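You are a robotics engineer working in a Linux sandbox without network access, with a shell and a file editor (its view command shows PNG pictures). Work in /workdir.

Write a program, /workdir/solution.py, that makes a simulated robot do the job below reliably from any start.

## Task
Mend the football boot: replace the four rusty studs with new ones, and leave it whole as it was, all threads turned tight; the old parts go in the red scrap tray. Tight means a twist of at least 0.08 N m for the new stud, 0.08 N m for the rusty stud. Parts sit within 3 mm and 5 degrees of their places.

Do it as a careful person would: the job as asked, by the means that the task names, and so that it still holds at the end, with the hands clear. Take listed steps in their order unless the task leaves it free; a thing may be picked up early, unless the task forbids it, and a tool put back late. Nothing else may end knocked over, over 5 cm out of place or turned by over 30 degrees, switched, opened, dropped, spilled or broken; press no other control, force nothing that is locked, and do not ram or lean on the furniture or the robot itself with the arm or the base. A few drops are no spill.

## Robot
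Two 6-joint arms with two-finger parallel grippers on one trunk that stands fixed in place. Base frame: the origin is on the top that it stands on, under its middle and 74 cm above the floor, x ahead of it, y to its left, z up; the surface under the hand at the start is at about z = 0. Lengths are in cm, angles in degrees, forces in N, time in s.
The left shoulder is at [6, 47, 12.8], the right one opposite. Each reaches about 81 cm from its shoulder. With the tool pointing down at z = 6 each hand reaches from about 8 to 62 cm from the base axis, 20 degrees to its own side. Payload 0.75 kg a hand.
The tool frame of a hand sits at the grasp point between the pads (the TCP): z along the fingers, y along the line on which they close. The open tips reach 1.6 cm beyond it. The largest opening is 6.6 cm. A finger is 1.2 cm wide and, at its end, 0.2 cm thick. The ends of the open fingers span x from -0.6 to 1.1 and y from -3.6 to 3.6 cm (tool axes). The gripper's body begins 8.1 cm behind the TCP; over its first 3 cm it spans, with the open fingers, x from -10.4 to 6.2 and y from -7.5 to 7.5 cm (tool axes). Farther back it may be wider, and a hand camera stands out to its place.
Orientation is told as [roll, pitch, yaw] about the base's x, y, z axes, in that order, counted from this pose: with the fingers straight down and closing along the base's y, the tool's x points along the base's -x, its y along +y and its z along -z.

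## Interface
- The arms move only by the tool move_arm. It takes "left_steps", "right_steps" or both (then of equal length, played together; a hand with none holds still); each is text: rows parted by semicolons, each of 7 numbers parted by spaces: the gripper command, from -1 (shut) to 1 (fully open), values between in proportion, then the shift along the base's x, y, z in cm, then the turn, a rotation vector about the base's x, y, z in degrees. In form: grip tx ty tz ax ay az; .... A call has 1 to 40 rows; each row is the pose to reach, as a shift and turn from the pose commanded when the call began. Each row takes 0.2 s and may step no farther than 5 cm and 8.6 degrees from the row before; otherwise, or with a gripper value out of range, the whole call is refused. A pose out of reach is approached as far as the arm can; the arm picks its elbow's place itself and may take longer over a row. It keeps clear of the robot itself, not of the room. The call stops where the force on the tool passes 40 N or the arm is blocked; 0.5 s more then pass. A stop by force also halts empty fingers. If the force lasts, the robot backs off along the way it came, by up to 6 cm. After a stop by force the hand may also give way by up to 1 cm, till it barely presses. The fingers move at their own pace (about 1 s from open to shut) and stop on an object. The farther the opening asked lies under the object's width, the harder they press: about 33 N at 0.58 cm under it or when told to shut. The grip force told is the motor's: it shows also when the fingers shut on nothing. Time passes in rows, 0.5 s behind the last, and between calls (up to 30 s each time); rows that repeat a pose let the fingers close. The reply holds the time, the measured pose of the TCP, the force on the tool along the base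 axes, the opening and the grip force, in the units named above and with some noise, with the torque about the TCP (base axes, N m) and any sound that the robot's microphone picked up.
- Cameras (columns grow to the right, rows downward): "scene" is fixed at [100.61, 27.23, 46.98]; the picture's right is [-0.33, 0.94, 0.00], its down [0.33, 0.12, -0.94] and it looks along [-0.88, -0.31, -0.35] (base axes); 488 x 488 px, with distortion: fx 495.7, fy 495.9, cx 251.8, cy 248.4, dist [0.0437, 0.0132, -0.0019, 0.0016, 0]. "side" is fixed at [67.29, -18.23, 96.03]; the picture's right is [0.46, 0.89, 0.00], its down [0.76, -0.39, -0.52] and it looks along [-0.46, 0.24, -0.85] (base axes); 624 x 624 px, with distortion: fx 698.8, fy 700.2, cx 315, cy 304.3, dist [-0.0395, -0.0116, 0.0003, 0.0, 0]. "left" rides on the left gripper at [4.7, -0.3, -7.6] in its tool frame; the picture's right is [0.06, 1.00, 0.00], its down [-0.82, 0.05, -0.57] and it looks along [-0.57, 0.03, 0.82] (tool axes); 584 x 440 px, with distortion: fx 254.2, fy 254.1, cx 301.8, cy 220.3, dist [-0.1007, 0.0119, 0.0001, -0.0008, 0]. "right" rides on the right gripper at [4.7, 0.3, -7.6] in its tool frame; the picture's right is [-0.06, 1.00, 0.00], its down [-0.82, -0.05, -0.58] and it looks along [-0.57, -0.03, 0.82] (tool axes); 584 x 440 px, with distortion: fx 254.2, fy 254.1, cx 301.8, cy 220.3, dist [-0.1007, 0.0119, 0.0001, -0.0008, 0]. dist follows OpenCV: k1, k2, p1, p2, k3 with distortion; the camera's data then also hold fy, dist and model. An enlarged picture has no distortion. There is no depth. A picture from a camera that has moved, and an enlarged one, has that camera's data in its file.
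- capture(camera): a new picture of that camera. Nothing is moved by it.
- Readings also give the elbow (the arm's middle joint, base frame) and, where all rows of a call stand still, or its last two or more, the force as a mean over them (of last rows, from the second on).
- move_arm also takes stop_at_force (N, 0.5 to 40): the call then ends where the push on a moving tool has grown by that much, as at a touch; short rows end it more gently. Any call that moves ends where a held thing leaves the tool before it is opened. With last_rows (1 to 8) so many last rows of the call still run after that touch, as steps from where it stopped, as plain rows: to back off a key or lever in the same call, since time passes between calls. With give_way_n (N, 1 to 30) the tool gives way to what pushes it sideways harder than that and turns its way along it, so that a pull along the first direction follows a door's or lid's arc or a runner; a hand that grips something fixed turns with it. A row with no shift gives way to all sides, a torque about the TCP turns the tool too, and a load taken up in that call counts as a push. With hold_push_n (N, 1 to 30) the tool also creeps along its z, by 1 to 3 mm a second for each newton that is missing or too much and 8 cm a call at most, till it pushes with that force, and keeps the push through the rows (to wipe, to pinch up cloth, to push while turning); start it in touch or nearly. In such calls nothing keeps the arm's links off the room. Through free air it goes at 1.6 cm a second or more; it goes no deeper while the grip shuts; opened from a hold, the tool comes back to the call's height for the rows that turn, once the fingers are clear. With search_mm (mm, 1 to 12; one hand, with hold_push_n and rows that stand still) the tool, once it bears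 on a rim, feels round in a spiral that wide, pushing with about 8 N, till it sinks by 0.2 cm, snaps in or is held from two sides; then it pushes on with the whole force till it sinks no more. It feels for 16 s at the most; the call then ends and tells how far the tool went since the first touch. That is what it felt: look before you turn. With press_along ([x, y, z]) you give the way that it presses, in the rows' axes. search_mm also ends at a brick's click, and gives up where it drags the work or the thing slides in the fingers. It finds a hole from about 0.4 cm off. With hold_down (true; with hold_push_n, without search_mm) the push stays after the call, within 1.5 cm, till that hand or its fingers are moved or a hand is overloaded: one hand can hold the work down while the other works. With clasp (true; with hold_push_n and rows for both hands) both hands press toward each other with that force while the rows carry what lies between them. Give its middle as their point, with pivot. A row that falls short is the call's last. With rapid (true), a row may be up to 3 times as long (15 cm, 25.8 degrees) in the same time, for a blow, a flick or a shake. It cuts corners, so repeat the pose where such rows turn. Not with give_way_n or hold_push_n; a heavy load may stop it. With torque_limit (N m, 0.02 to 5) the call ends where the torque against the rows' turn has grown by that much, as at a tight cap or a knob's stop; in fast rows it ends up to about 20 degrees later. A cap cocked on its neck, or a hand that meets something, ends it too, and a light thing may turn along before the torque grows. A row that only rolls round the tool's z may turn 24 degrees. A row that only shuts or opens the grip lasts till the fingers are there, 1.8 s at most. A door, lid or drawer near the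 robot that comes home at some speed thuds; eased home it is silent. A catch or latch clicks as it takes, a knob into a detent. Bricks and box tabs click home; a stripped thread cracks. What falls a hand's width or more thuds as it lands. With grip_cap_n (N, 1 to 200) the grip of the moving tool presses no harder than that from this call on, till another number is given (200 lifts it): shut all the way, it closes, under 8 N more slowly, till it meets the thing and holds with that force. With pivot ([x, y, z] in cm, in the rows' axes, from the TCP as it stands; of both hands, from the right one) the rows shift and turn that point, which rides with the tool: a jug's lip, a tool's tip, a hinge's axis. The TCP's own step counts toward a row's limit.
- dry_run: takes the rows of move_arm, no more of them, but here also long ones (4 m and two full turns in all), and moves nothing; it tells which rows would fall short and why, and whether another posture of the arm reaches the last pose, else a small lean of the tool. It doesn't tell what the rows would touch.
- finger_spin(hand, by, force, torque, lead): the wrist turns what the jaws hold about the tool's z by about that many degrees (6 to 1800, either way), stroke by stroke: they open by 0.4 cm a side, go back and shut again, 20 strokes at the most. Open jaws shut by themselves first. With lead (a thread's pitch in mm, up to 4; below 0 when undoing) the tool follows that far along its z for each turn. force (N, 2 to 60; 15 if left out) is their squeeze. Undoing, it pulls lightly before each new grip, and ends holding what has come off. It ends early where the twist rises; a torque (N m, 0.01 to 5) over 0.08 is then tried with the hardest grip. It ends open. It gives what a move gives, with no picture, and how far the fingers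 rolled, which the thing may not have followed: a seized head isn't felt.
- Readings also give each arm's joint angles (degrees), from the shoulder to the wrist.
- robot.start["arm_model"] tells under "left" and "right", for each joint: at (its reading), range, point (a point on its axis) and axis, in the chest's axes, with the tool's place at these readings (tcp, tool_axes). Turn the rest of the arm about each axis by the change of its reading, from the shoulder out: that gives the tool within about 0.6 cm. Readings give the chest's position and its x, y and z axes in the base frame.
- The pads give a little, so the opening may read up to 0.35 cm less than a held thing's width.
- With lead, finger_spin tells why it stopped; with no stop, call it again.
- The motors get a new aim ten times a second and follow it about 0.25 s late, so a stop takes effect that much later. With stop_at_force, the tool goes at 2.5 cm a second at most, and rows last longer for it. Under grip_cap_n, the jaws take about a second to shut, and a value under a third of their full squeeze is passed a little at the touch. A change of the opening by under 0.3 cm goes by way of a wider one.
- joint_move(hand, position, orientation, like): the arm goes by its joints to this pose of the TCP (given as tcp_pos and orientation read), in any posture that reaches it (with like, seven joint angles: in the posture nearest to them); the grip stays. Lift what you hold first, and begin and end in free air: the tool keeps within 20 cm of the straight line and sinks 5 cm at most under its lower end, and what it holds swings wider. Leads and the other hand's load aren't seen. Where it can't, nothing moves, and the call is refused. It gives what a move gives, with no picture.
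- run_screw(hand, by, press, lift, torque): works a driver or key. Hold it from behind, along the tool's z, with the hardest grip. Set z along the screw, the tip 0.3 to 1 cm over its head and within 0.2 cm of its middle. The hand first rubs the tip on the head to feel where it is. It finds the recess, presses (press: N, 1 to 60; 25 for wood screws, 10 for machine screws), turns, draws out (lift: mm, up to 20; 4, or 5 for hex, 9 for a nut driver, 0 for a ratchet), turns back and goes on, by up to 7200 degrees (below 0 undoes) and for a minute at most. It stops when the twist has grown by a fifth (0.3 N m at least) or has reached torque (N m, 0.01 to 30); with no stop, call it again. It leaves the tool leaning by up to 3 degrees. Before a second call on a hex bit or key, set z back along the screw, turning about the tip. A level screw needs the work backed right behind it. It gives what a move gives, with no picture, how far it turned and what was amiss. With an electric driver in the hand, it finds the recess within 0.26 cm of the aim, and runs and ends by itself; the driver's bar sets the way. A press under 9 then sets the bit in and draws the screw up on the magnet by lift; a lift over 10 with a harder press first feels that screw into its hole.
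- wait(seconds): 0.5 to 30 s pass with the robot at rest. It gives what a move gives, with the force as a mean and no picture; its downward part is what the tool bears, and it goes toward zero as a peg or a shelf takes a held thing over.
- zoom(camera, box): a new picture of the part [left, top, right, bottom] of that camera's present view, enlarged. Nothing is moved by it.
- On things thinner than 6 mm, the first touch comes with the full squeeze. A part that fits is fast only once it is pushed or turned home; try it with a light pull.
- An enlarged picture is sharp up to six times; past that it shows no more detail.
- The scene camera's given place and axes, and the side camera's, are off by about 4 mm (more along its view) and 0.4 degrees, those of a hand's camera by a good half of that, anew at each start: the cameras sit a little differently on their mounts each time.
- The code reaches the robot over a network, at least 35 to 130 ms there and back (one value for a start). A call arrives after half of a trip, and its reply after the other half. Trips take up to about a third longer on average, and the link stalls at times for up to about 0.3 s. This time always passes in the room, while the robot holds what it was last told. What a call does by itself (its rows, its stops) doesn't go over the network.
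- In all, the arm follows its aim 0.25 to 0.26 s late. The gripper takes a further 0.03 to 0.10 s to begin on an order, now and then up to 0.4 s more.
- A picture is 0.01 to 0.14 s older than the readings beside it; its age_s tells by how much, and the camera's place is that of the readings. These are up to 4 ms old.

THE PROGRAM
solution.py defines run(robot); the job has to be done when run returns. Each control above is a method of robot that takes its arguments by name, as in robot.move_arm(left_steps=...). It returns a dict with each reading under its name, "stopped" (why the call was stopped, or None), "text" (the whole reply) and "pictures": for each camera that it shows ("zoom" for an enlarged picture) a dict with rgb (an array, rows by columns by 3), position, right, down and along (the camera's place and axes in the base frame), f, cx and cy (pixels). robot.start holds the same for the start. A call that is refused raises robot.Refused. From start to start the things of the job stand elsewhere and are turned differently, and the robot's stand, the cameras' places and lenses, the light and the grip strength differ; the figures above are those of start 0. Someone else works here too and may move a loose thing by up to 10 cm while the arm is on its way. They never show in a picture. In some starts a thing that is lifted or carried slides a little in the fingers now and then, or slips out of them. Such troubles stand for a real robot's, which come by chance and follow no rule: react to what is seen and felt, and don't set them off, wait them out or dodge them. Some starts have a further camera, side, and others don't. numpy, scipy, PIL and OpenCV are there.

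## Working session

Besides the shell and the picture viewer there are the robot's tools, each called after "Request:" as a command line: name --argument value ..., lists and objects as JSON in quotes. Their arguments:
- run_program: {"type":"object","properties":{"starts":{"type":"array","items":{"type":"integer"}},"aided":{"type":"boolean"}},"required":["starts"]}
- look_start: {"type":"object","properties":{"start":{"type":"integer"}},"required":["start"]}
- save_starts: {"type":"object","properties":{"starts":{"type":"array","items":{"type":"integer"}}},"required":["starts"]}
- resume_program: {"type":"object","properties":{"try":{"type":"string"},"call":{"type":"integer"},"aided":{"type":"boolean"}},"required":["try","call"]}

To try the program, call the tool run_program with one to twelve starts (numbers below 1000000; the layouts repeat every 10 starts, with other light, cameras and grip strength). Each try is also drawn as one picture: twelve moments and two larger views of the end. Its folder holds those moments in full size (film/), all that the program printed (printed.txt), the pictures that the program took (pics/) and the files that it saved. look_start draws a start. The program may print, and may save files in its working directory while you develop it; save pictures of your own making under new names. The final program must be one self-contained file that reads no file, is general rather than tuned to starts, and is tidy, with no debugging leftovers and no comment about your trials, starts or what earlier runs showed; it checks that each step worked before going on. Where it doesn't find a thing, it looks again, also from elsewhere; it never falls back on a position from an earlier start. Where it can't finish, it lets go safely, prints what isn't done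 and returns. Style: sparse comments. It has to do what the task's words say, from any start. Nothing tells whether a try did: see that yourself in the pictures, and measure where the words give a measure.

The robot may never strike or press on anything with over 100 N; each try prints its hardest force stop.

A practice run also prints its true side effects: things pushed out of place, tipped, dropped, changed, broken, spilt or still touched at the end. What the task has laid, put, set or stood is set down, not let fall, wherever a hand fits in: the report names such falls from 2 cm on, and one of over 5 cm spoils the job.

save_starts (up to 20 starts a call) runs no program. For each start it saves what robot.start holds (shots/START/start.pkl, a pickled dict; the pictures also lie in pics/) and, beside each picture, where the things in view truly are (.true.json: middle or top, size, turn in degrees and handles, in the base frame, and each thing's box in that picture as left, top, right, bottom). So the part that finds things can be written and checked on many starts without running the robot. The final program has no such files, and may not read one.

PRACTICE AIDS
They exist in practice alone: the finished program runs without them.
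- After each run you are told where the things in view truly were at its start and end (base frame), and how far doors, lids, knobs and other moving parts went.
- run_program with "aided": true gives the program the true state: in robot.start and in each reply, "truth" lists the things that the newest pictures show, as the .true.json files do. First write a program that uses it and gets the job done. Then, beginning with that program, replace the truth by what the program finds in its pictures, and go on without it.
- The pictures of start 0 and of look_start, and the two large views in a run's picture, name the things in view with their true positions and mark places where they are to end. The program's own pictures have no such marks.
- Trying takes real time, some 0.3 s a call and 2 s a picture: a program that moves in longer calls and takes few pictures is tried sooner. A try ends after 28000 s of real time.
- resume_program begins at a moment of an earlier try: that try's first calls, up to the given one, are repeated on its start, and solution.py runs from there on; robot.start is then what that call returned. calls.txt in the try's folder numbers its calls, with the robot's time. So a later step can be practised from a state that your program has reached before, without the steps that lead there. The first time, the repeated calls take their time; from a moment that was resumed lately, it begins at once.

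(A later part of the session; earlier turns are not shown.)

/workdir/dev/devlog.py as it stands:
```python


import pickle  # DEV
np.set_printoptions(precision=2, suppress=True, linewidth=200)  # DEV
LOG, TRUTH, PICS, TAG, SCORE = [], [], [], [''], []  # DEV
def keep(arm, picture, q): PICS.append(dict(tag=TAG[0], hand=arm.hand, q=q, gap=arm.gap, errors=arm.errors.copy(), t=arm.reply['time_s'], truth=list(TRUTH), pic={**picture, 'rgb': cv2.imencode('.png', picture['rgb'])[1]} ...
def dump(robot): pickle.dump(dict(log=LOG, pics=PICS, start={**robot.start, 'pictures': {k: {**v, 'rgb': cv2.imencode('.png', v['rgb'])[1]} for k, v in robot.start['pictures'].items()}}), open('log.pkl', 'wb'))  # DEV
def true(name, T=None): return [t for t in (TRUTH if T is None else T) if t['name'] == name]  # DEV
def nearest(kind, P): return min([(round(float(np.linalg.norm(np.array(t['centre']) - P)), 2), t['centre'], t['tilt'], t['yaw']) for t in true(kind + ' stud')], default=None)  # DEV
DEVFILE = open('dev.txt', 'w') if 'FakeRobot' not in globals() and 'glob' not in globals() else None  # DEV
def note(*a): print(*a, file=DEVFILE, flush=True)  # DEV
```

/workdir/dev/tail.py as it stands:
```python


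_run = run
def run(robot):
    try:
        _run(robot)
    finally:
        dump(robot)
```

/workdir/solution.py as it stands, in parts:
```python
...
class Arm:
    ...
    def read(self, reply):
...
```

```bash
cd /workdir && cat dev/mk.sh && dev/mk.sh final && grep -c DEV solution.py; awk 'length>120' solution.py | wc -l; wc -l solution.py; python -c "import ast;ast.parse(open('solution.py').read())"; python -m pyflakes solution.py 2>&1 | head; diff <(cat /tmp/solution_035.py) solution.py
```

```text
#!/bin/bash
# usage: mk.sh [extra dev files]  -> dev solution ; mk.sh final -> stripped
cd /workdir
if [ "$1" = final ]; then cat src/[a-z]_*.py | grep -v '# DEV$' > solution.py; else cat src/a_geom.py dev/devlog.py $(ls src/[b-z]_*.py) "$@" dev/tail.py > solution.py; fi
python3 -m py_compile solution.py && wc -l solution.py
1808 solution.py
0
0
1808 solution.py
python3.13: No module named pyflakes
953c953
<         self.studs, self.last_missed = [], np.zeros(3)
---
>         self.studs, self.last_missed, self.boot_lost = [], np.zeros(3), False
958a959,961
>     def nearest_seat(self, point):
>         return min((np.linalg.norm(self.seat(index) - point), index) for index in range(len(SEATS)))
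> 
1037c1040
<                     self.boot = guess
---
>                     self.boot, self.boot_lost = guess, False
1038a1042
>         self.boot_lost = True
1214a1219,1222
> def held_point(arm):
>     return arm.p + (TIP - DEPTH) * arm.R[:, 2]
> 
> 
1273c1281,1282
<         self.lift(stud, way)
---
>         way.arm.go(holding(way.arm, stud.centre, DEPTH - 3.5, way.R))
>         self.check_hold(way.arm)
1286,1289d1294
<     def lift(self, stud, way):
<         way.arm.go(holding(way.arm, stud.centre, DEPTH - 3.5, way.R))
<         self.check_hold(way.arm)
< 
1302a1308,1310
>         self.withdraw(arm)
> 
>     def withdraw(self, arm):
1354c1362
<                 return self.leave_in_seat(way, index)
---
>                 return self.leave_in_seat(arm, index, way.opening)
1358,1361c1366,1377
<     def leave_in_seat(self, way, index):
<         self.states[index], self.strokes[index] = way.arm.load.kind, 0
<         self.loose_seats.add(index)
<         self.release(way.arm, way.opening)
---
>     def leave_in_seat(self, arm, index, opening=OPENING):
>         if self.states[index] == 'empty':
>             self.states[index], self.strokes[index] = arm.load.kind, 0
>             self.loose_seats.add(index)
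>         self.release(arm, opening)
> 
>     def draw_off(self, arm):
>         """Raises the stud in the fingers from the sole, or leaves it there if a thread has caught it."""
>         if self.resists_pull(arm):
>             return self.leave_in_seat(arm, self.nearest_seat(held_point(arm))[1])
>         self.withdraw(arm)
>         self.check_hold(arm)
1365c1381
<         centre, R = arm.p + (TIP - DEPTH) * arm.R[:, 2], arm.R
---
>         centre, R = held_point(arm), arm.R
1538,1540c1554,1555
<         sockets = [index for index, state in enumerate(self.states)
<                    if state == 'empty' and np.linalg.norm(self.seat(index) - stud.centre) < 1.3]
<         stud.centre[2] += 0.4 * len(sockets)
---
>         distance, index = self.nearest_seat(stud.centre)
>         stud.centre[2] += 0.4 * (distance < 1.3 and self.states[index] == 'empty')
1549,1552c1564,1566
<         if sockets and self.resists_pull(way.arm):
<             return self.leave_in_seat(way, sockets[0])
<         self.lift(stud, way)
<         (self.to_tray if stud.kind == 'rusty' else self.put_aside)(way.arm)
---
>         self.draw_off(way.arm)
>         if way.arm.load:
>             (self.to_tray if stud.kind == 'rusty' else self.put_aside)(way.arm)
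1647a1662,1667
>     def find_boot_again(self):
>         """Find the boot."""
>         arm = self.arms[self.setbacks % 2]
>         self.use(arm)
>         self.find_boot(arm)
> 
1736a1757,1758
>         if self.boot_lost:
>             return [(self.find_boot_again,)]
1744c1766,1769
<         self.put_aside(arm)
---
>         if self.nearest_seat(held_point(arm))[0] < 2.5:
>             self.draw_off(arm)
>         if arm.load:
>             self.put_aside(arm)
```

```bash
cd /workdir && grep -n -i "pull\|draw" runs/037_*/dev.txt | cut -c1-220 | head -40
```

```text
runs/037_start131/dev.txt:18:     pull True 0.03 1.65 [-3.9, 3.5, -22.3] 188.4
runs/037_start131/dev.txt:20:     pull False 0.52 1.65 [-3.6, 2.3, -4.7] 202.6
runs/037_start131/dev.txt:25:     pull True 0.65 0.0 [-0.9, 1.9, -1.0] 206.1
runs/037_start131/dev.txt:30:     pull False 0.70 1.65 [-2.1, 1.5, -5.4] 242.0
runs/037_start131/dev.txt:48:     pull True 0.02 1.63 [-10.0, 15.5, -19.8] 403.2
runs/037_start131/dev.txt:50:     pull False 1.09 1.63 [-1.1, 0.5, -3.7] 419.0
runs/037_start131/dev.txt:66:     pull True 0.02 1.63 [-2.3, 3.6, -20.1] 549.5
runs/037_start131/dev.txt:68:     pull False 0.54 1.63 [-3.2, 3.7, -6.4] 564.7
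runs/037_start131/dev.txt:74:     pull False 0.48 1.65 [0.0, 0.5, -4.4] 597.5
runs/037_start131/dev.txt:91:     pull True 0.00 1.63 [-8.5, -10.7, -17.9] 742.9
runs/037_start131/dev.txt:93:     pull False 0.75 1.63 [5.1, 7.7, -2.1] 758.4
runs/037_start131/dev.txt:99:     pull False 0.85 1.63 [-1.4, -2.2, -5.6] 795.8
runs/037_start131/dev.txt:115:     pull True 0.02 1.63 [-10.3, 15.2, -25.8] 910.2
runs/037_start131/dev.txt:138:     pull True 0.02 1.63 [-4.2, 4.4, -24.4] 1026.0
runs/037_start131/dev.txt:161:     pull True 0.02 1.63 [-8.9, 9.0, -25.0] 1142.0
runs/037_start131/dev.txt:203:     pull True 0.04 1.63 [-3.8, 3.6, -12.6] 1399.0
runs/037_start132/dev.txt:17:     pull True 0.02 1.63 [-2.4, 2.2, -19.4] 167.8
runs/037_start132/dev.txt:19:     pull False 0.49 1.63 [0.4, -0.6, -6.6] 182.9
runs/037_start132/dev.txt:23:     pull False 0.59 1.63 [-0.8, -0.3, -6.4] 187.3
runs/037_start132/dev.txt:40:     pull True 0.01 1.63 [-7.4, -13.5, -23.2] 321.2
runs/037_start132/dev.txt:42:     pull False 0.57 1.63 [-0.6, -2.1, -5.7] 336.4
runs/037_start132/dev.txt:52:     pull True 0.01 1.63 [-11.2, -16.8, -22.8] 421.6
runs/037_start132/dev.txt:54:     pull False 1.09 1.63 [-3.5, -5.1, -5.9] 438.4
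runs/037_start132/dev.txt:60:     pull True 0.02 1.63 [-10.9, -17.4, -24.9] 469.9
runs/037_start132/dev.txt:69:     pull False 0.54 1.63 [-2.0, -3.5, -5.7] 552.0
runs/037_start132/dev.txt:73:     pull False 0.68 1.63 [-4.0, -4.6, -6.2] 554.7
runs/037_start132/dev.txt:89:     pull True 0.02 1.63 [-3.8, -5.5, -17.6] 681.5
runs/037_start132/dev.txt:91:     pull False 0.63 1.63 [0.5, 1.4, -6.0] 696.7
runs/037_start132/dev.txt:110:     pull True 0.02 1.63 [-3.5, 5.0, -22.6] 842.3
runs/037_start132/dev.txt:133:     pull True 0.01 1.63 [-4.0, 8.8, -19.8] 951.0
runs/037_start132/dev.txt:173:     pull True 0.03 1.63 [-7.8, 12.2, -22.6] 1187.9
runs/037_start132/dev.txt:196:     pull True 0.04 1.63 [-5.7, 5.0, -17.3] 1299.3
```

```bash
cd /workdir && sed -n 1,480p solution.py
```

```text
"""Replaces the rusty studs of a football boot with new ones. Lengths are in cm, angles in degrees.

Each arm first learns its own errors from hand camera pictures of the sole. The rusty studs are then unscrewed and set
down in the tray, and the new ones are picked up, started in the sockets and turned tight.
"""
import collections
import contextlib
import itertools

import cv2
import numpy as np
from scipy import ndimage
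from scipy.optimize import least_squares, linear_sum_assignment, minimize
from scipy.spatial.transform import Rotation

UP = np.array([0.0, 0.0, 1.0])
TOOL_DOWN = np.diag([-1.0, 1.0, -1.0])
TIP = 1.6
MID_TABLE = np.array([34.0, 0.0])


class Trouble(Exception):
    """A step did not work out."""


class OutOfReach(Trouble):
    """An arm has no posture for a step."""


class Bump(Trouble):
    """A move was stopped by a touch."""


def unit(v):
    v = np.asarray(v, float)
    return v / np.maximum(np.linalg.norm(v, axis=-1, keepdims=True), 1e-9)


def turn(vector):
    return Rotation.from_rotvec(np.array(vector, float), degrees=True).as_matrix()


def turn_vector(R):
    return Rotation.from_matrix(R).as_rotvec(degrees=True)


def about(axis, degrees):
    """Rotation matrices about the base axis 0, 1 or 2."""
    a = np.radians(degrees)
    i, j = (axis + 1) % 3, (axis + 2) % 3
    R = np.zeros(np.shape(a) + (3, 3))
    R[..., axis, axis] = 1
    R[..., i, i] = R[..., j, j] = np.cos(a)
    R[..., j, i] = np.sin(a)
    R[..., i, j] = -np.sin(a)
    return R


def wrap(degrees):
    return (degrees + 180) % 360 - 180


def bearing(v):
    return np.degrees(np.arctan2(v[..., 1], v[..., 0]))


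def grid(*values):
    """All combinations of the values, as one flat array for each of them."""
    return [a.ravel() for a in np.meshgrid(*values, indexing='ij')]


def tool_frame(heading, pitch=0.0):
    """Fingers down with the camera on the side of `heading`, then tipped so that the camera rises."""
    return about(2, heading) @ TOOL_DOWN @ about(1, pitch)


def lean_of(R):
    return np.degrees(np.arccos(np.clip(-R[..., 2, 2], -1, 1)))


class Chain:
    """Kinematics of one arm: waist, shoulder, elbow, forearm roll, wrist pitch, wrist roll."""
    JOINTS = [0, 1, 3, 4, 5, 6]
    UPPER, FORE, HAND = np.array([5.955, 0.0, 30.0]), 30.0, 19.98

    def __init__(self, start, hand):
        model = start['arm_model'][hand]
        self.axes = Rotation.from_matrix(np.array(start['chest axes'], float).T).as_matrix()
        self.shoulder = np.array(start['chest position'], float) + self.axes @ model['point'][1]
        self.sign = np.array([np.sign(model['axis'][0][2]), 1, 1] * 2)[[0, 1, 2, 0, 1, 0]]
        self.limits = np.array(model['range'], float)[self.JOINTS]

    def links(self, q):
        a = np.asarray(q, float) * self.sign
        upper = self.axes @ about(2, a[..., 0]) @ about(1, a[..., 1])
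        fore = upper @ about(1, a[..., 2])
        R = fore @ about(2, a[..., 3]) @ about(1, a[..., 4]) @ about(2, a[..., 5])
        elbow = self.shoulder + upper @ self.UPPER
        wrist = elbow + fore[..., 2] * self.FORE
        return elbow, wrist, wrist + R[..., 2] * self.HAND, R

    def pose(self, q):
        return self.links(q)[2:]

    def jacobian(self, q):
        p, R = self.pose(q + np.vstack([np.zeros(6), 0.01 * np.eye(6)]))
        return np.hstack([p[1:] - p[0], turn_vector(R[1:] @ R[0].T)]).T / 0.01

    def solve(self, p, R):
        """Joint angles for poses; the elbow angle is NaN out of reach."""
        w = (p - R[..., 2] * self.HAND - self.shoulder) @ self.axes
        upper, kink = np.linalg.norm(self.UPPER), np.arctan2(self.UPPER[0], self.UPPER[2])
        c = ((w ** 2).sum(-1) - upper ** 2 - self.FORE ** 2) / (2 * upper * self.FORE)
        bend = np.arccos(np.clip(c, -1, 1))
        slope = np.arctan2(np.hypot(w[..., 0], w[..., 1]), w[..., 2])
        slope = slope - np.arctan2(self.FORE * np.sin(bend), upper + self.FORE * np.cos(bend))
        a = [np.degrees(x) for x in (np.arctan2(w[..., 1], w[..., 0]), slope - kink, bend + kink)]
        M = np.swapaxes(self.axes @ about(2, a[0]) @ about(1, a[1] + a[2]), -1, -2) @ R
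        s = np.where(M[..., 0, 2] < 0, -1, 1)
        a += [np.degrees(x) for x in (np.arctan2(s * M[..., 1, 2], s * M[..., 0, 2]),
                                      s * np.arccos(np.clip(M[..., 2, 2], -1, 1)),
                                      np.arctan2(s * M[..., 2, 1], -s * M[..., 2, 0]))]
        a[2] = np.where(c > 1, np.nan, a[2])
        return np.stack(a, -1) * self.sign


PARK = np.array([12, -10, 75, 0, 115.0])


def block(x, y, z, step=2.4):
    sides = [np.linspace(a, b, int(np.ceil((b - a) / step)) + 1) for a, b in (x, y, z)]
    points = np.array(list(itertools.product(*sides)))
    return points[sum(np.isin(points[:, i], s[[0, -1]]) for i, s in enumerate(sides)) > 0]


BODY = np.vstack([block((-3.8, 4.4), (-7.6, 7.6), (-11.3, -8.1), 3.2),
                  block((5.5, 7.5), (-1, 1), (-9.6, -7.2)),
                  block((-11.8, -4), (-2.6, 2.6), (-15.5, -10.6), 5.2),
                  block((-3.3, 3.3), (-3.3, 3.3), (-23, -14), 4.5)])


def finger_points(gap):
    points = []
    for d in (0, 0.7, 1.5, 2.4, 3.5, 4.8, 6.2, 8):
        half, thick = 0.6 + 0.4 * d if d < 7 else 2.3, min(0.2 + 0.36 * d, 2.2)
        points += [(x * half, s * (gap / 2 + t), TIP - d) for x in (-1, 0, 1) for s in (-1, 1) for t in (0, thick)]
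    return np.array(points)


def box(xy, yaw, half_x, half_y, low, high):
    return np.array([xy[0], xy[1], (low + high) / 2, yaw, half_x, half_y, (high - low) / 2])


def box_distance(points, boxes):
    """Distance of each point to the nearest box; below zero inside."""
    nearest = np.full(points.shape[:-1], np.inf)
    for b in boxes:
        d = np.abs((points - b[:3]) @ about(2, b[3])) - b[4:]
        nearest = np.minimum(nearest, np.linalg.norm(np.maximum(d, 0), axis=-1) + np.minimum(d.max(-1), 0))
    return nearest


class Arm:
    """One arm, with the corrections that turn its readings into true poses."""

    def __init__(self, robot, hand):
        self.robot, self.hand = robot, hand
        self.chain = Chain(robot.start, hand)
        self.errors = np.zeros(15)  # joint offsets, shift of the base, shift and turn of the camera
        self.gap_asked = 6.6
        self.read(robot.start)
        self.command, self.white, self.load = self.q, None, None
        self.lens = robot.start['pictures'][hand]
        p, R = self.chain.pose(np.array(robot.start['arm_model'][hand]['at'])[Chain.JOINTS])
        position, axes = picture_pose(self.lens)
        self.mount = R.T @ (position - p), R.T @ axes

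    def read(self, reply):
        self.reply = reply
        self.gap = reply[self.hand + '_finger_gap']
        R = Rotation.from_euler('xyz', reply[self.hand + '_orientation'], degrees=True).as_matrix()
        q = np.array(reply[self.hand + '_joint angles'], float)[Chain.JOINTS]
        self.q = self.refine(q, reply[self.hand + '_tcp_pos'], R @ TOOL_DOWN, 0.04)
        self.p, self.R = self.pose(self.q)
        self.twist = -self.R[:, 2] @ reply[self.hand + '_torque']
        self.support = reply[self.hand + '_contact_force'][2]

    def correct(self, errors):
        self.errors = errors
        self.p, self.R = self.pose(self.q)

    def refine(self, q, p, R, spread):
        """Sharpens rounded joint angles with a pose that was read with them."""
        p0, R0 = self.chain.pose(q)
        weight = np.repeat([1 / 0.015, 1 / 0.04], 3)
        A = np.vstack([self.chain.jacobian(q) * weight[:, None], np.eye(6) / spread])
        b = np.r_[np.r_[p - p0, turn_vector(R @ R0.T)] * weight, np.zeros(6)]
        return q + np.linalg.lstsq(A, b, rcond=None)[0]

    def pose(self, q, errors=None):
        errors = self.errors if errors is None else errors
        p, R = self.chain.pose(q + errors[:6])
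        return p + errors[6:9], R

    def camera(self, q, errors=None):
        errors = self.errors if errors is None else errors
        p, R = self.pose(q, errors)
        return p + R @ (self.mount[0] + errors[9:12]), R @ turn(errors[12:]) @ self.mount[1]

    def solve(self, p, R):
        return self.chain.solve(p - self.errors[6:9], R) - self.errors[:6]

    def slack(self, q):
        """Degrees left to the joint limits, a stretched elbow or a straight wrist."""
        limits = self.chain.limits
        room = np.minimum(q - limits[:, 0], limits[:, 1] - q).min(-1) - 3
        others = [q[..., 2] - 22, q[..., 4] - 12, 80 - np.abs(q[..., 3])]
        return np.nan_to_num(np.min([room] + others, axis=0), nan=-99)

    def clearance(self, q, boxes, gap=None):
        elbow, wrist, p, R = self.chain.links(q + self.errors[:6])
        fingers = finger_points(self.gap_asked if gap is None else gap)
        hand = p[..., None, :] + np.vstack([fingers, BODY]) @ np.swapaxes(R, -1, -2)
        fore = wrist[..., None, :] + np.linspace(0, 1, 9)[:, None] * (elbow - wrist)[..., None, :]
        back = elbow - self.chain.UPPER[0] * unit((wrist - self.chain.shoulder) * [1, 1, 0])
        points = np.concatenate([hand, fore, back[..., None, :]], -2) + self.errors[6:9]
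        margin = np.repeat([0, 0.6, 4.5, 1], [len(fingers), len(BODY), 9, 1])
        return (np.minimum(box_distance(points, boxes), points[..., 2] + 0.3) - margin).min(-1)

    def lead(self, q):
        """How far a command must lead each joint to carry the arm's weight, and to overcome its friction."""
        elbow, wrist, p, _ = self.chain.links(q)
        out = unit((wrist - self.chain.shoulder) * [1, 1, 0])
        reach = ((elbow + wrist + p) / 3 - self.chain.shoulder) @ out
        weight = [0, -0.036 * reach, -0.013 * ((wrist + p) / 2 - elbow) @ out, 0, -0.01 * (p - wrist) @ out, 0]
        return np.array(weight), np.array([0.18, 0.35 + 0.022 * reach, 0.45, 0.2, 0.25, 0.25])

    def jump(self, q):
        p, R = self.chain.pose(q)
        angles = Rotation.from_matrix(R @ TOOL_DOWN).as_euler('xyz', degrees=True)
        self.read(self.robot.joint_move(hand=self.hand, position=p.tolist(), orientation=angles.tolist(),
                                        like=np.insert(q, 2, 0).tolist()))
        self.command = self.q if self.reply['stopped'] else q

    def rows(self, rows, goal, **options):
        text = '; '.join(' '.join(f'{x:.4f}' for x in (self.gap_asked / 3.3 - 1, *row)) for row in rows)
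        try:
            self.read(self.robot.move_arm(**{self.hand + '_steps': text}, **options))
        except self.robot.Refused as refusal:
            raise Trouble(f'the {self.hand} arm refuses: {refusal}')
        self.command = self.q if self.reply['stopped'] else goal
        return self.reply['stopped']

    def follow(self, q):
        """Plays the straight way through the joints as rows, for the robot plans no way that tips a load."""
        count = int(np.abs(q - self.command) @ [2, 2, 1.7, 1, 1, 1] / 8.5) + 1
        for part in np.array_split(np.linspace(self.command, q, count + 1)[1:], count // 20 + 1):
            (p0, R0), (p, R) = self.chain.pose(self.command), self.chain.pose(part)
            if self.rows(np.hstack([p - p0, turn_vector(R @ R0.T)]), part[-1]):
                return

    def send(self, q):
        if np.isnan(q).any():
            raise OutOfReach(f'the {self.hand} arm does not reach that far')
        q = np.clip(q, self.chain.limits[:, 0] + 1, self.chain.limits[:, 1] - 1)
        try:
            self.jump(q)
        except self.robot.Refused:
            self.follow(q)
        if self.reply['stopped']:
            raise Bump(f'the {self.hand} arm {self.reply["stopped"]}')

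    def go(self, q):
        weight, friction = self.lead(q)
        self.send(q + weight + np.clip(2 * (q - self.q), -1, 1) * friction * 0.7)

    def exits(self, q, boxes, room):
        """Postures on the way up from this one that are reached without coming nearer to anything."""
        p, R = self.pose(q)
        shifts = np.vstack([np.outer((5, 11, 18), way) for way in (UP, -R[:, 2], unit(UP - R[:, 2]))])
        raised = self.solve(p + shifts, R)
        raised[:, 5] = q[5] + wrap(raised[:, 5] - q[5])
        raised = np.vstack([q, raised[self.slack(raised) > -2]])
        raised = np.vstack([raised - np.array([0, lift, 0, 0, 0, 0]) for lift in (0, 12, 28)])
        return raised[self.clearance(np.linspace(q, raised, 8), boxes).min(0) >= room]

    def way(self, start, goal, boxes, room=2):
        """Postures that lead to the goal, rising at either end as far as that needs it; None if there are none."""
        ends = np.minimum(self.clearance(np.array([start, goal]), boxes) - 0.25, room)
        swing = np.minimum(np.abs(goal - start)[:5].max() / 10, room)

        def clear(a, b):
            part = np.linspace(0, 1, int(np.clip(np.abs(a - b).max() / 2, 8, 60)))
            wanted = np.minimum(ends[0] + 6 * part, ends[1] + 6 * (1 - part)).clip(max=max(swing, ends.min()))
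            return (self.clearance(a + np.outer(part, b - a), boxes) >= wanted).all()

        if clear(start, goal):
            return [goal]
        ways = itertools.product(self.exits(start, boxes, ends[0]), self.exits(goal, boxes, ends[1]))
        ways = sorted(ways, key=lambda way: np.abs(np.diff([start, *way, goal], axis=0))[:, :5].max(1).sum())
        return next(([*way, goal] for way in ways[:40] + ways[40::6] if clear(*way)), None)

    def travel(self, goal, boxes):
        way = self.way(self.q, goal, boxes)
        if way is None:
            first, second = np.r_[PARK, self.q[5]], np.r_[PARK, goal[5]]
            out = self.way(self.q, first, boxes) or self.way(self.q, first, boxes, 0.8)
            back = self.way(second, goal, boxes)
            if out is None or back is None:
                raise OutOfReach(f'no clear way for the {self.hand} arm')
            way = [*out, second, *back]
        for before, q in zip([self.q, *way], way):
            if np.any(q != before):
                self.go(q)

    def settle(self, goal, across=0.06, height=0.1, angle=1.0, tries=8, push=0.8):
        """Works the tool against the joints' friction until it truly stands in the pose of this posture."""
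        p, R = self.pose(goal)
        scale = np.array([across, across, height, angle, angle, 3 * angle])
        last = np.zeros(6)
        for attempt in range(tries + 1):
            error = np.r_[p - self.p, turn_vector(R @ self.R.T)] / scale
            if attempt == tries or max(np.hypot(*error[:2]), abs(error[2]), np.linalg.norm(error[3:])) < 1:
                return np.linalg.norm(p - self.p)
            A = np.vstack([self.chain.jacobian(self.q + self.errors[:6]) / scale[:, None],
                           np.diag([0.3, 1.0, 0.5, 0.5, 0.3, 0.1])])
            step = np.linalg.lstsq(A, np.r_[error, np.zeros(6)], rcond=None)[0]
            push = np.where(step * last > 0.6 * last ** 2, push + 0.15, np.where(step * last < 0, 0.7, push))
            share = np.clip(step / [0.06, 0.12, 0.12, 0.15, 0.12, 0.6], -1, 1)
            weight, friction = self.lead(self.q)
            self.send(self.q + weight + step + share * friction * np.minimum(push, 1.5))
            last = step

    def creep(self, step, limit, force):
        """Feels its way up or down; whether it was held back with this force before going `limit` far."""
        start, R, stalls = self.p, self.R, 0
        while abs(self.p[2] - start[2]) < limit:
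            z = self.p[2]
            try:
                self.settle(self.solve(np.r_[start[:2], z + step * (1 + 0.6 * stalls)], R), tries=1, push=1.0)
            except Bump:
                return True
            stalls = stalls + 1 if (self.p[2] - z) / step < 0.25 else 0
            if stalls > 4 or (stalls and -self.support * np.sign(step) > force):
                return True
        return False

    def rest(self):
        """Centres the command in the friction, so that the arm does not creep."""
        self.go(self.q)

    def roll(self, angle, step=23.8, **options):
        """Turns the tool about its own axis, clockwise as seen from behind; returns why it stopped, if it did."""
        axis = self.chain.pose(self.command)[1][:, 2]
        turns = np.linspace(0, angle, int(abs(angle) / step) + 2)[1:]
        goal = self.command + np.r_[np.zeros(5), angle * self.chain.sign[5]]
        return self.rows(np.outer(turns, np.r_[0, 0, 0, axis]), goal, **options)

    def grip(self, gap):
        if gap != self.gap_asked:
            self.gap_asked = gap
            self.roll(0)

    def look(self, point=None, radius=None):
        """A picture from the hand's camera, enlarged round a point if one is given."""
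        if point is None:
            reply = self.robot.capture(camera=self.hand)
            picture = reply['pictures'][self.hand]
        else:
            whole = View(self.lens, self, self.q)
            size = np.array([whole.width, whole.height])
            half = np.clip(radius * whole.f[0] / np.linalg.norm(point - whole.p), 37, 200) * size / size[1]
            centre = np.clip(whole.project(point), half + 1, size - half - 1)
            frame = np.r_[centre - half, centre + half].round().astype(int).tolist()
            reply = self.robot.zoom(camera=self.hand, box=frame)
            picture = reply['pictures']['zoom']
        position, axes = picture_pose(picture)
        R = axes @ self.mount[1].T
        q = self.refine(self.q, position - R @ self.mount[0], R, 0.1)
        return View(picture, self, q)


def picture_pose(picture):
    axes = np.array([picture['right'], picture['down'], picture['along']], float).T
    return np.array(picture['position'], float), Rotation.from_matrix(axes).as_matrix()


class View:
    """A hand camera's picture and the posture in which it was taken."""

    def __init__(self, picture, arm, q):
        self.arm, self.q, self.gap = arm, q, arm.gap
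        self.rgb = picture['rgb']
        self.height, self.width = self.rgb.shape[:2]
        self.f = np.array([picture['f'], picture.get('fy', picture['f'])], float)
        self.centre = np.array([picture['cx'], picture['cy']], float)
        self.dist = np.array(picture.get('dist', np.zeros(5)), float)
        self.place()

    def place(self, errors=None):
        self.p, self.R = self.arm.camera(self.q, errors)

    def distort(self, xy):
        k1, k2, p1, p2, k3 = self.dist
        x, y = xy[..., 0], xy[..., 1]
        r2 = np.minimum(x * x + y * y, 3.5)
        g = 1 + r2 * (k1 + r2 * (k2 + r2 * k3))
        return np.stack([x * g + 2 * p1 * x * y + p2 * (r2 + 2 * x * x),
                         y * g + p1 * (r2 + 2 * y * y) + 2 * p2 * x * y], -1)

    def project(self, points):
        d = (points - self.p) @ self.R
        return self.distort(d[..., :2] / np.maximum(d[..., 2:], 1e-2)) * self.f + self.centre

    def inside(self, uv, border=0):
        return ((uv >= border) & (uv < np.array([self.width, self.height]) - 1 - border)).all(-1)

    def rays(self, uv):
        """Directions of pixels, in the camera's axes."""
        seen = (np.asarray(uv, float) - self.centre) / self.f
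        xy = seen.copy()
        for _ in range(12):
            xy += seen - self.distort(xy)
        return np.concatenate([xy, np.ones_like(xy[..., :1])], -1)

    def on_level(self, uv, z):
        d = self.rays(uv) @ self.R.T
        return self.p + d * (z - self.p[2]) / np.minimum(d[..., 2:], -1e-3)


# The boot in its own frame, heel towards +y.
SOLE_Z, SEAT_Z = 14.03, 14.5
INLAY = np.array([(-1.79, 0.31), (1.99, 0.31), (1.09, 4.62), (1.69, 8.3), (-1.58, 8.3), (-0.89, 4.61)])
SEATS = np.array([(-2.25, 10.5), (2.35, 10.5), (-3.2, -1.9), (3.5, -1.9), (-3.0, -7.5), (2.9, -7.5)])
SOLE = np.array([(-0.4, -12.8), (1.6, -12.1), (3.2, -10.4), (4.6, -7.5), (5.2, -3.5), (4.1, 8), (3.7, 10.8), (2.4, 13),
                 (0, 14), (-2.5, 13), (-3.8, 10.5), (-4.1, 2), (-5, -4.5), (-4.8, -7.5), (-3.9, -10.2), (-2.4, -12)])
# Stud outlines as (radius, height over the middle of the collar).
NEW_SHAPE = np.array([(0, -0.9), (0.23, -0.9), (0.23, -0.4), (0.86, -0.4), (0.86, 0.4), (0.8, 0.4), (0.55, 1.18),
                      (0.43, 1.3), (0, 1.3)])
RUSTY_SHAPE = np.array([(0, -0.9), (0.23, -0.9), (0.23, -0.4), (0.86, -0.4), (0.86, 0.4), (0.8, 0.4), (0.7, 0.78),
                        (0.58, 0.88), (0, 0.88)])
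RING = 0.46


def circle(n):
    a = np.linspace(0, 2 * np.pi, n, endpoint=False)
    return np.c_[np.cos(a), np.sin(a), np.zeros(n)]


def sample(image, uv):
    flat = np.clip(uv, -9, 9999).reshape(-1, 2).astype(np.float32)
    values = cv2.remap(image, np.resize(flat, (len(flat) // 1024 + 1, 1024, 2)), None, cv2.INTER_LINEAR)
    return values.reshape((-1,) + image.shape[2:])[:len(flat)].reshape(uv.shape[:-1] + image.shape[2:])


def unhidden(view):
    """1 for the pixels that the fingers, or a stud between them, do not cover."""
    p, R = view.arm.pose(view.q)
    points = finger_points(view.gap)
    parts = [points[(points[:, 1] * side > 0) & (points[:, 2] < near) & (points[:, 2] > far)]
             for side in (-1, 1) for near, far in ((2, -3.5), (-3, -9))]
    if view.gap < 2.2:
        parts.append(block((-1.1, 1.1), (-1, 1), (0, 2)))
    mask = np.zeros((view.height, view.width), np.uint8)
    for part in parts:
        cv2.fillConvexPoly(mask, cv2.convexHull(view.project(p + part @ R.T).clip(-2e4, 2e4).astype(np.int32)), 1)
    return (cv2.distanceTransform(1 - mask, cv2.DIST_L2, 3) > 0.025 * view.f[0]).astype(np.float32)


def top_view(view, image, z, corner, size, step):
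    """The picture as it lies on a level plane; rows run along x, columns along y."""
    x, y = np.meshgrid(*[corner[i] + step * np.arange(int(size[i] / step)) for i in (0, 1)], indexing='ij')
    points = np.stack([x, y, np.full_like(x, z)], -1)
    rays = unit(points - view.p)
    seen = (rays @ view.R[:, 2] > 0.5) & (rays[..., 2] < -0.35)
    return sample(image, view.project(points)) * seen.reshape(seen.shape + (1,) * (image.ndim - 2))


def place_points(pose, points):
    """Points of the boot in the base frame; a pose is x, y, z and a turn about the middle of the sole."""
```

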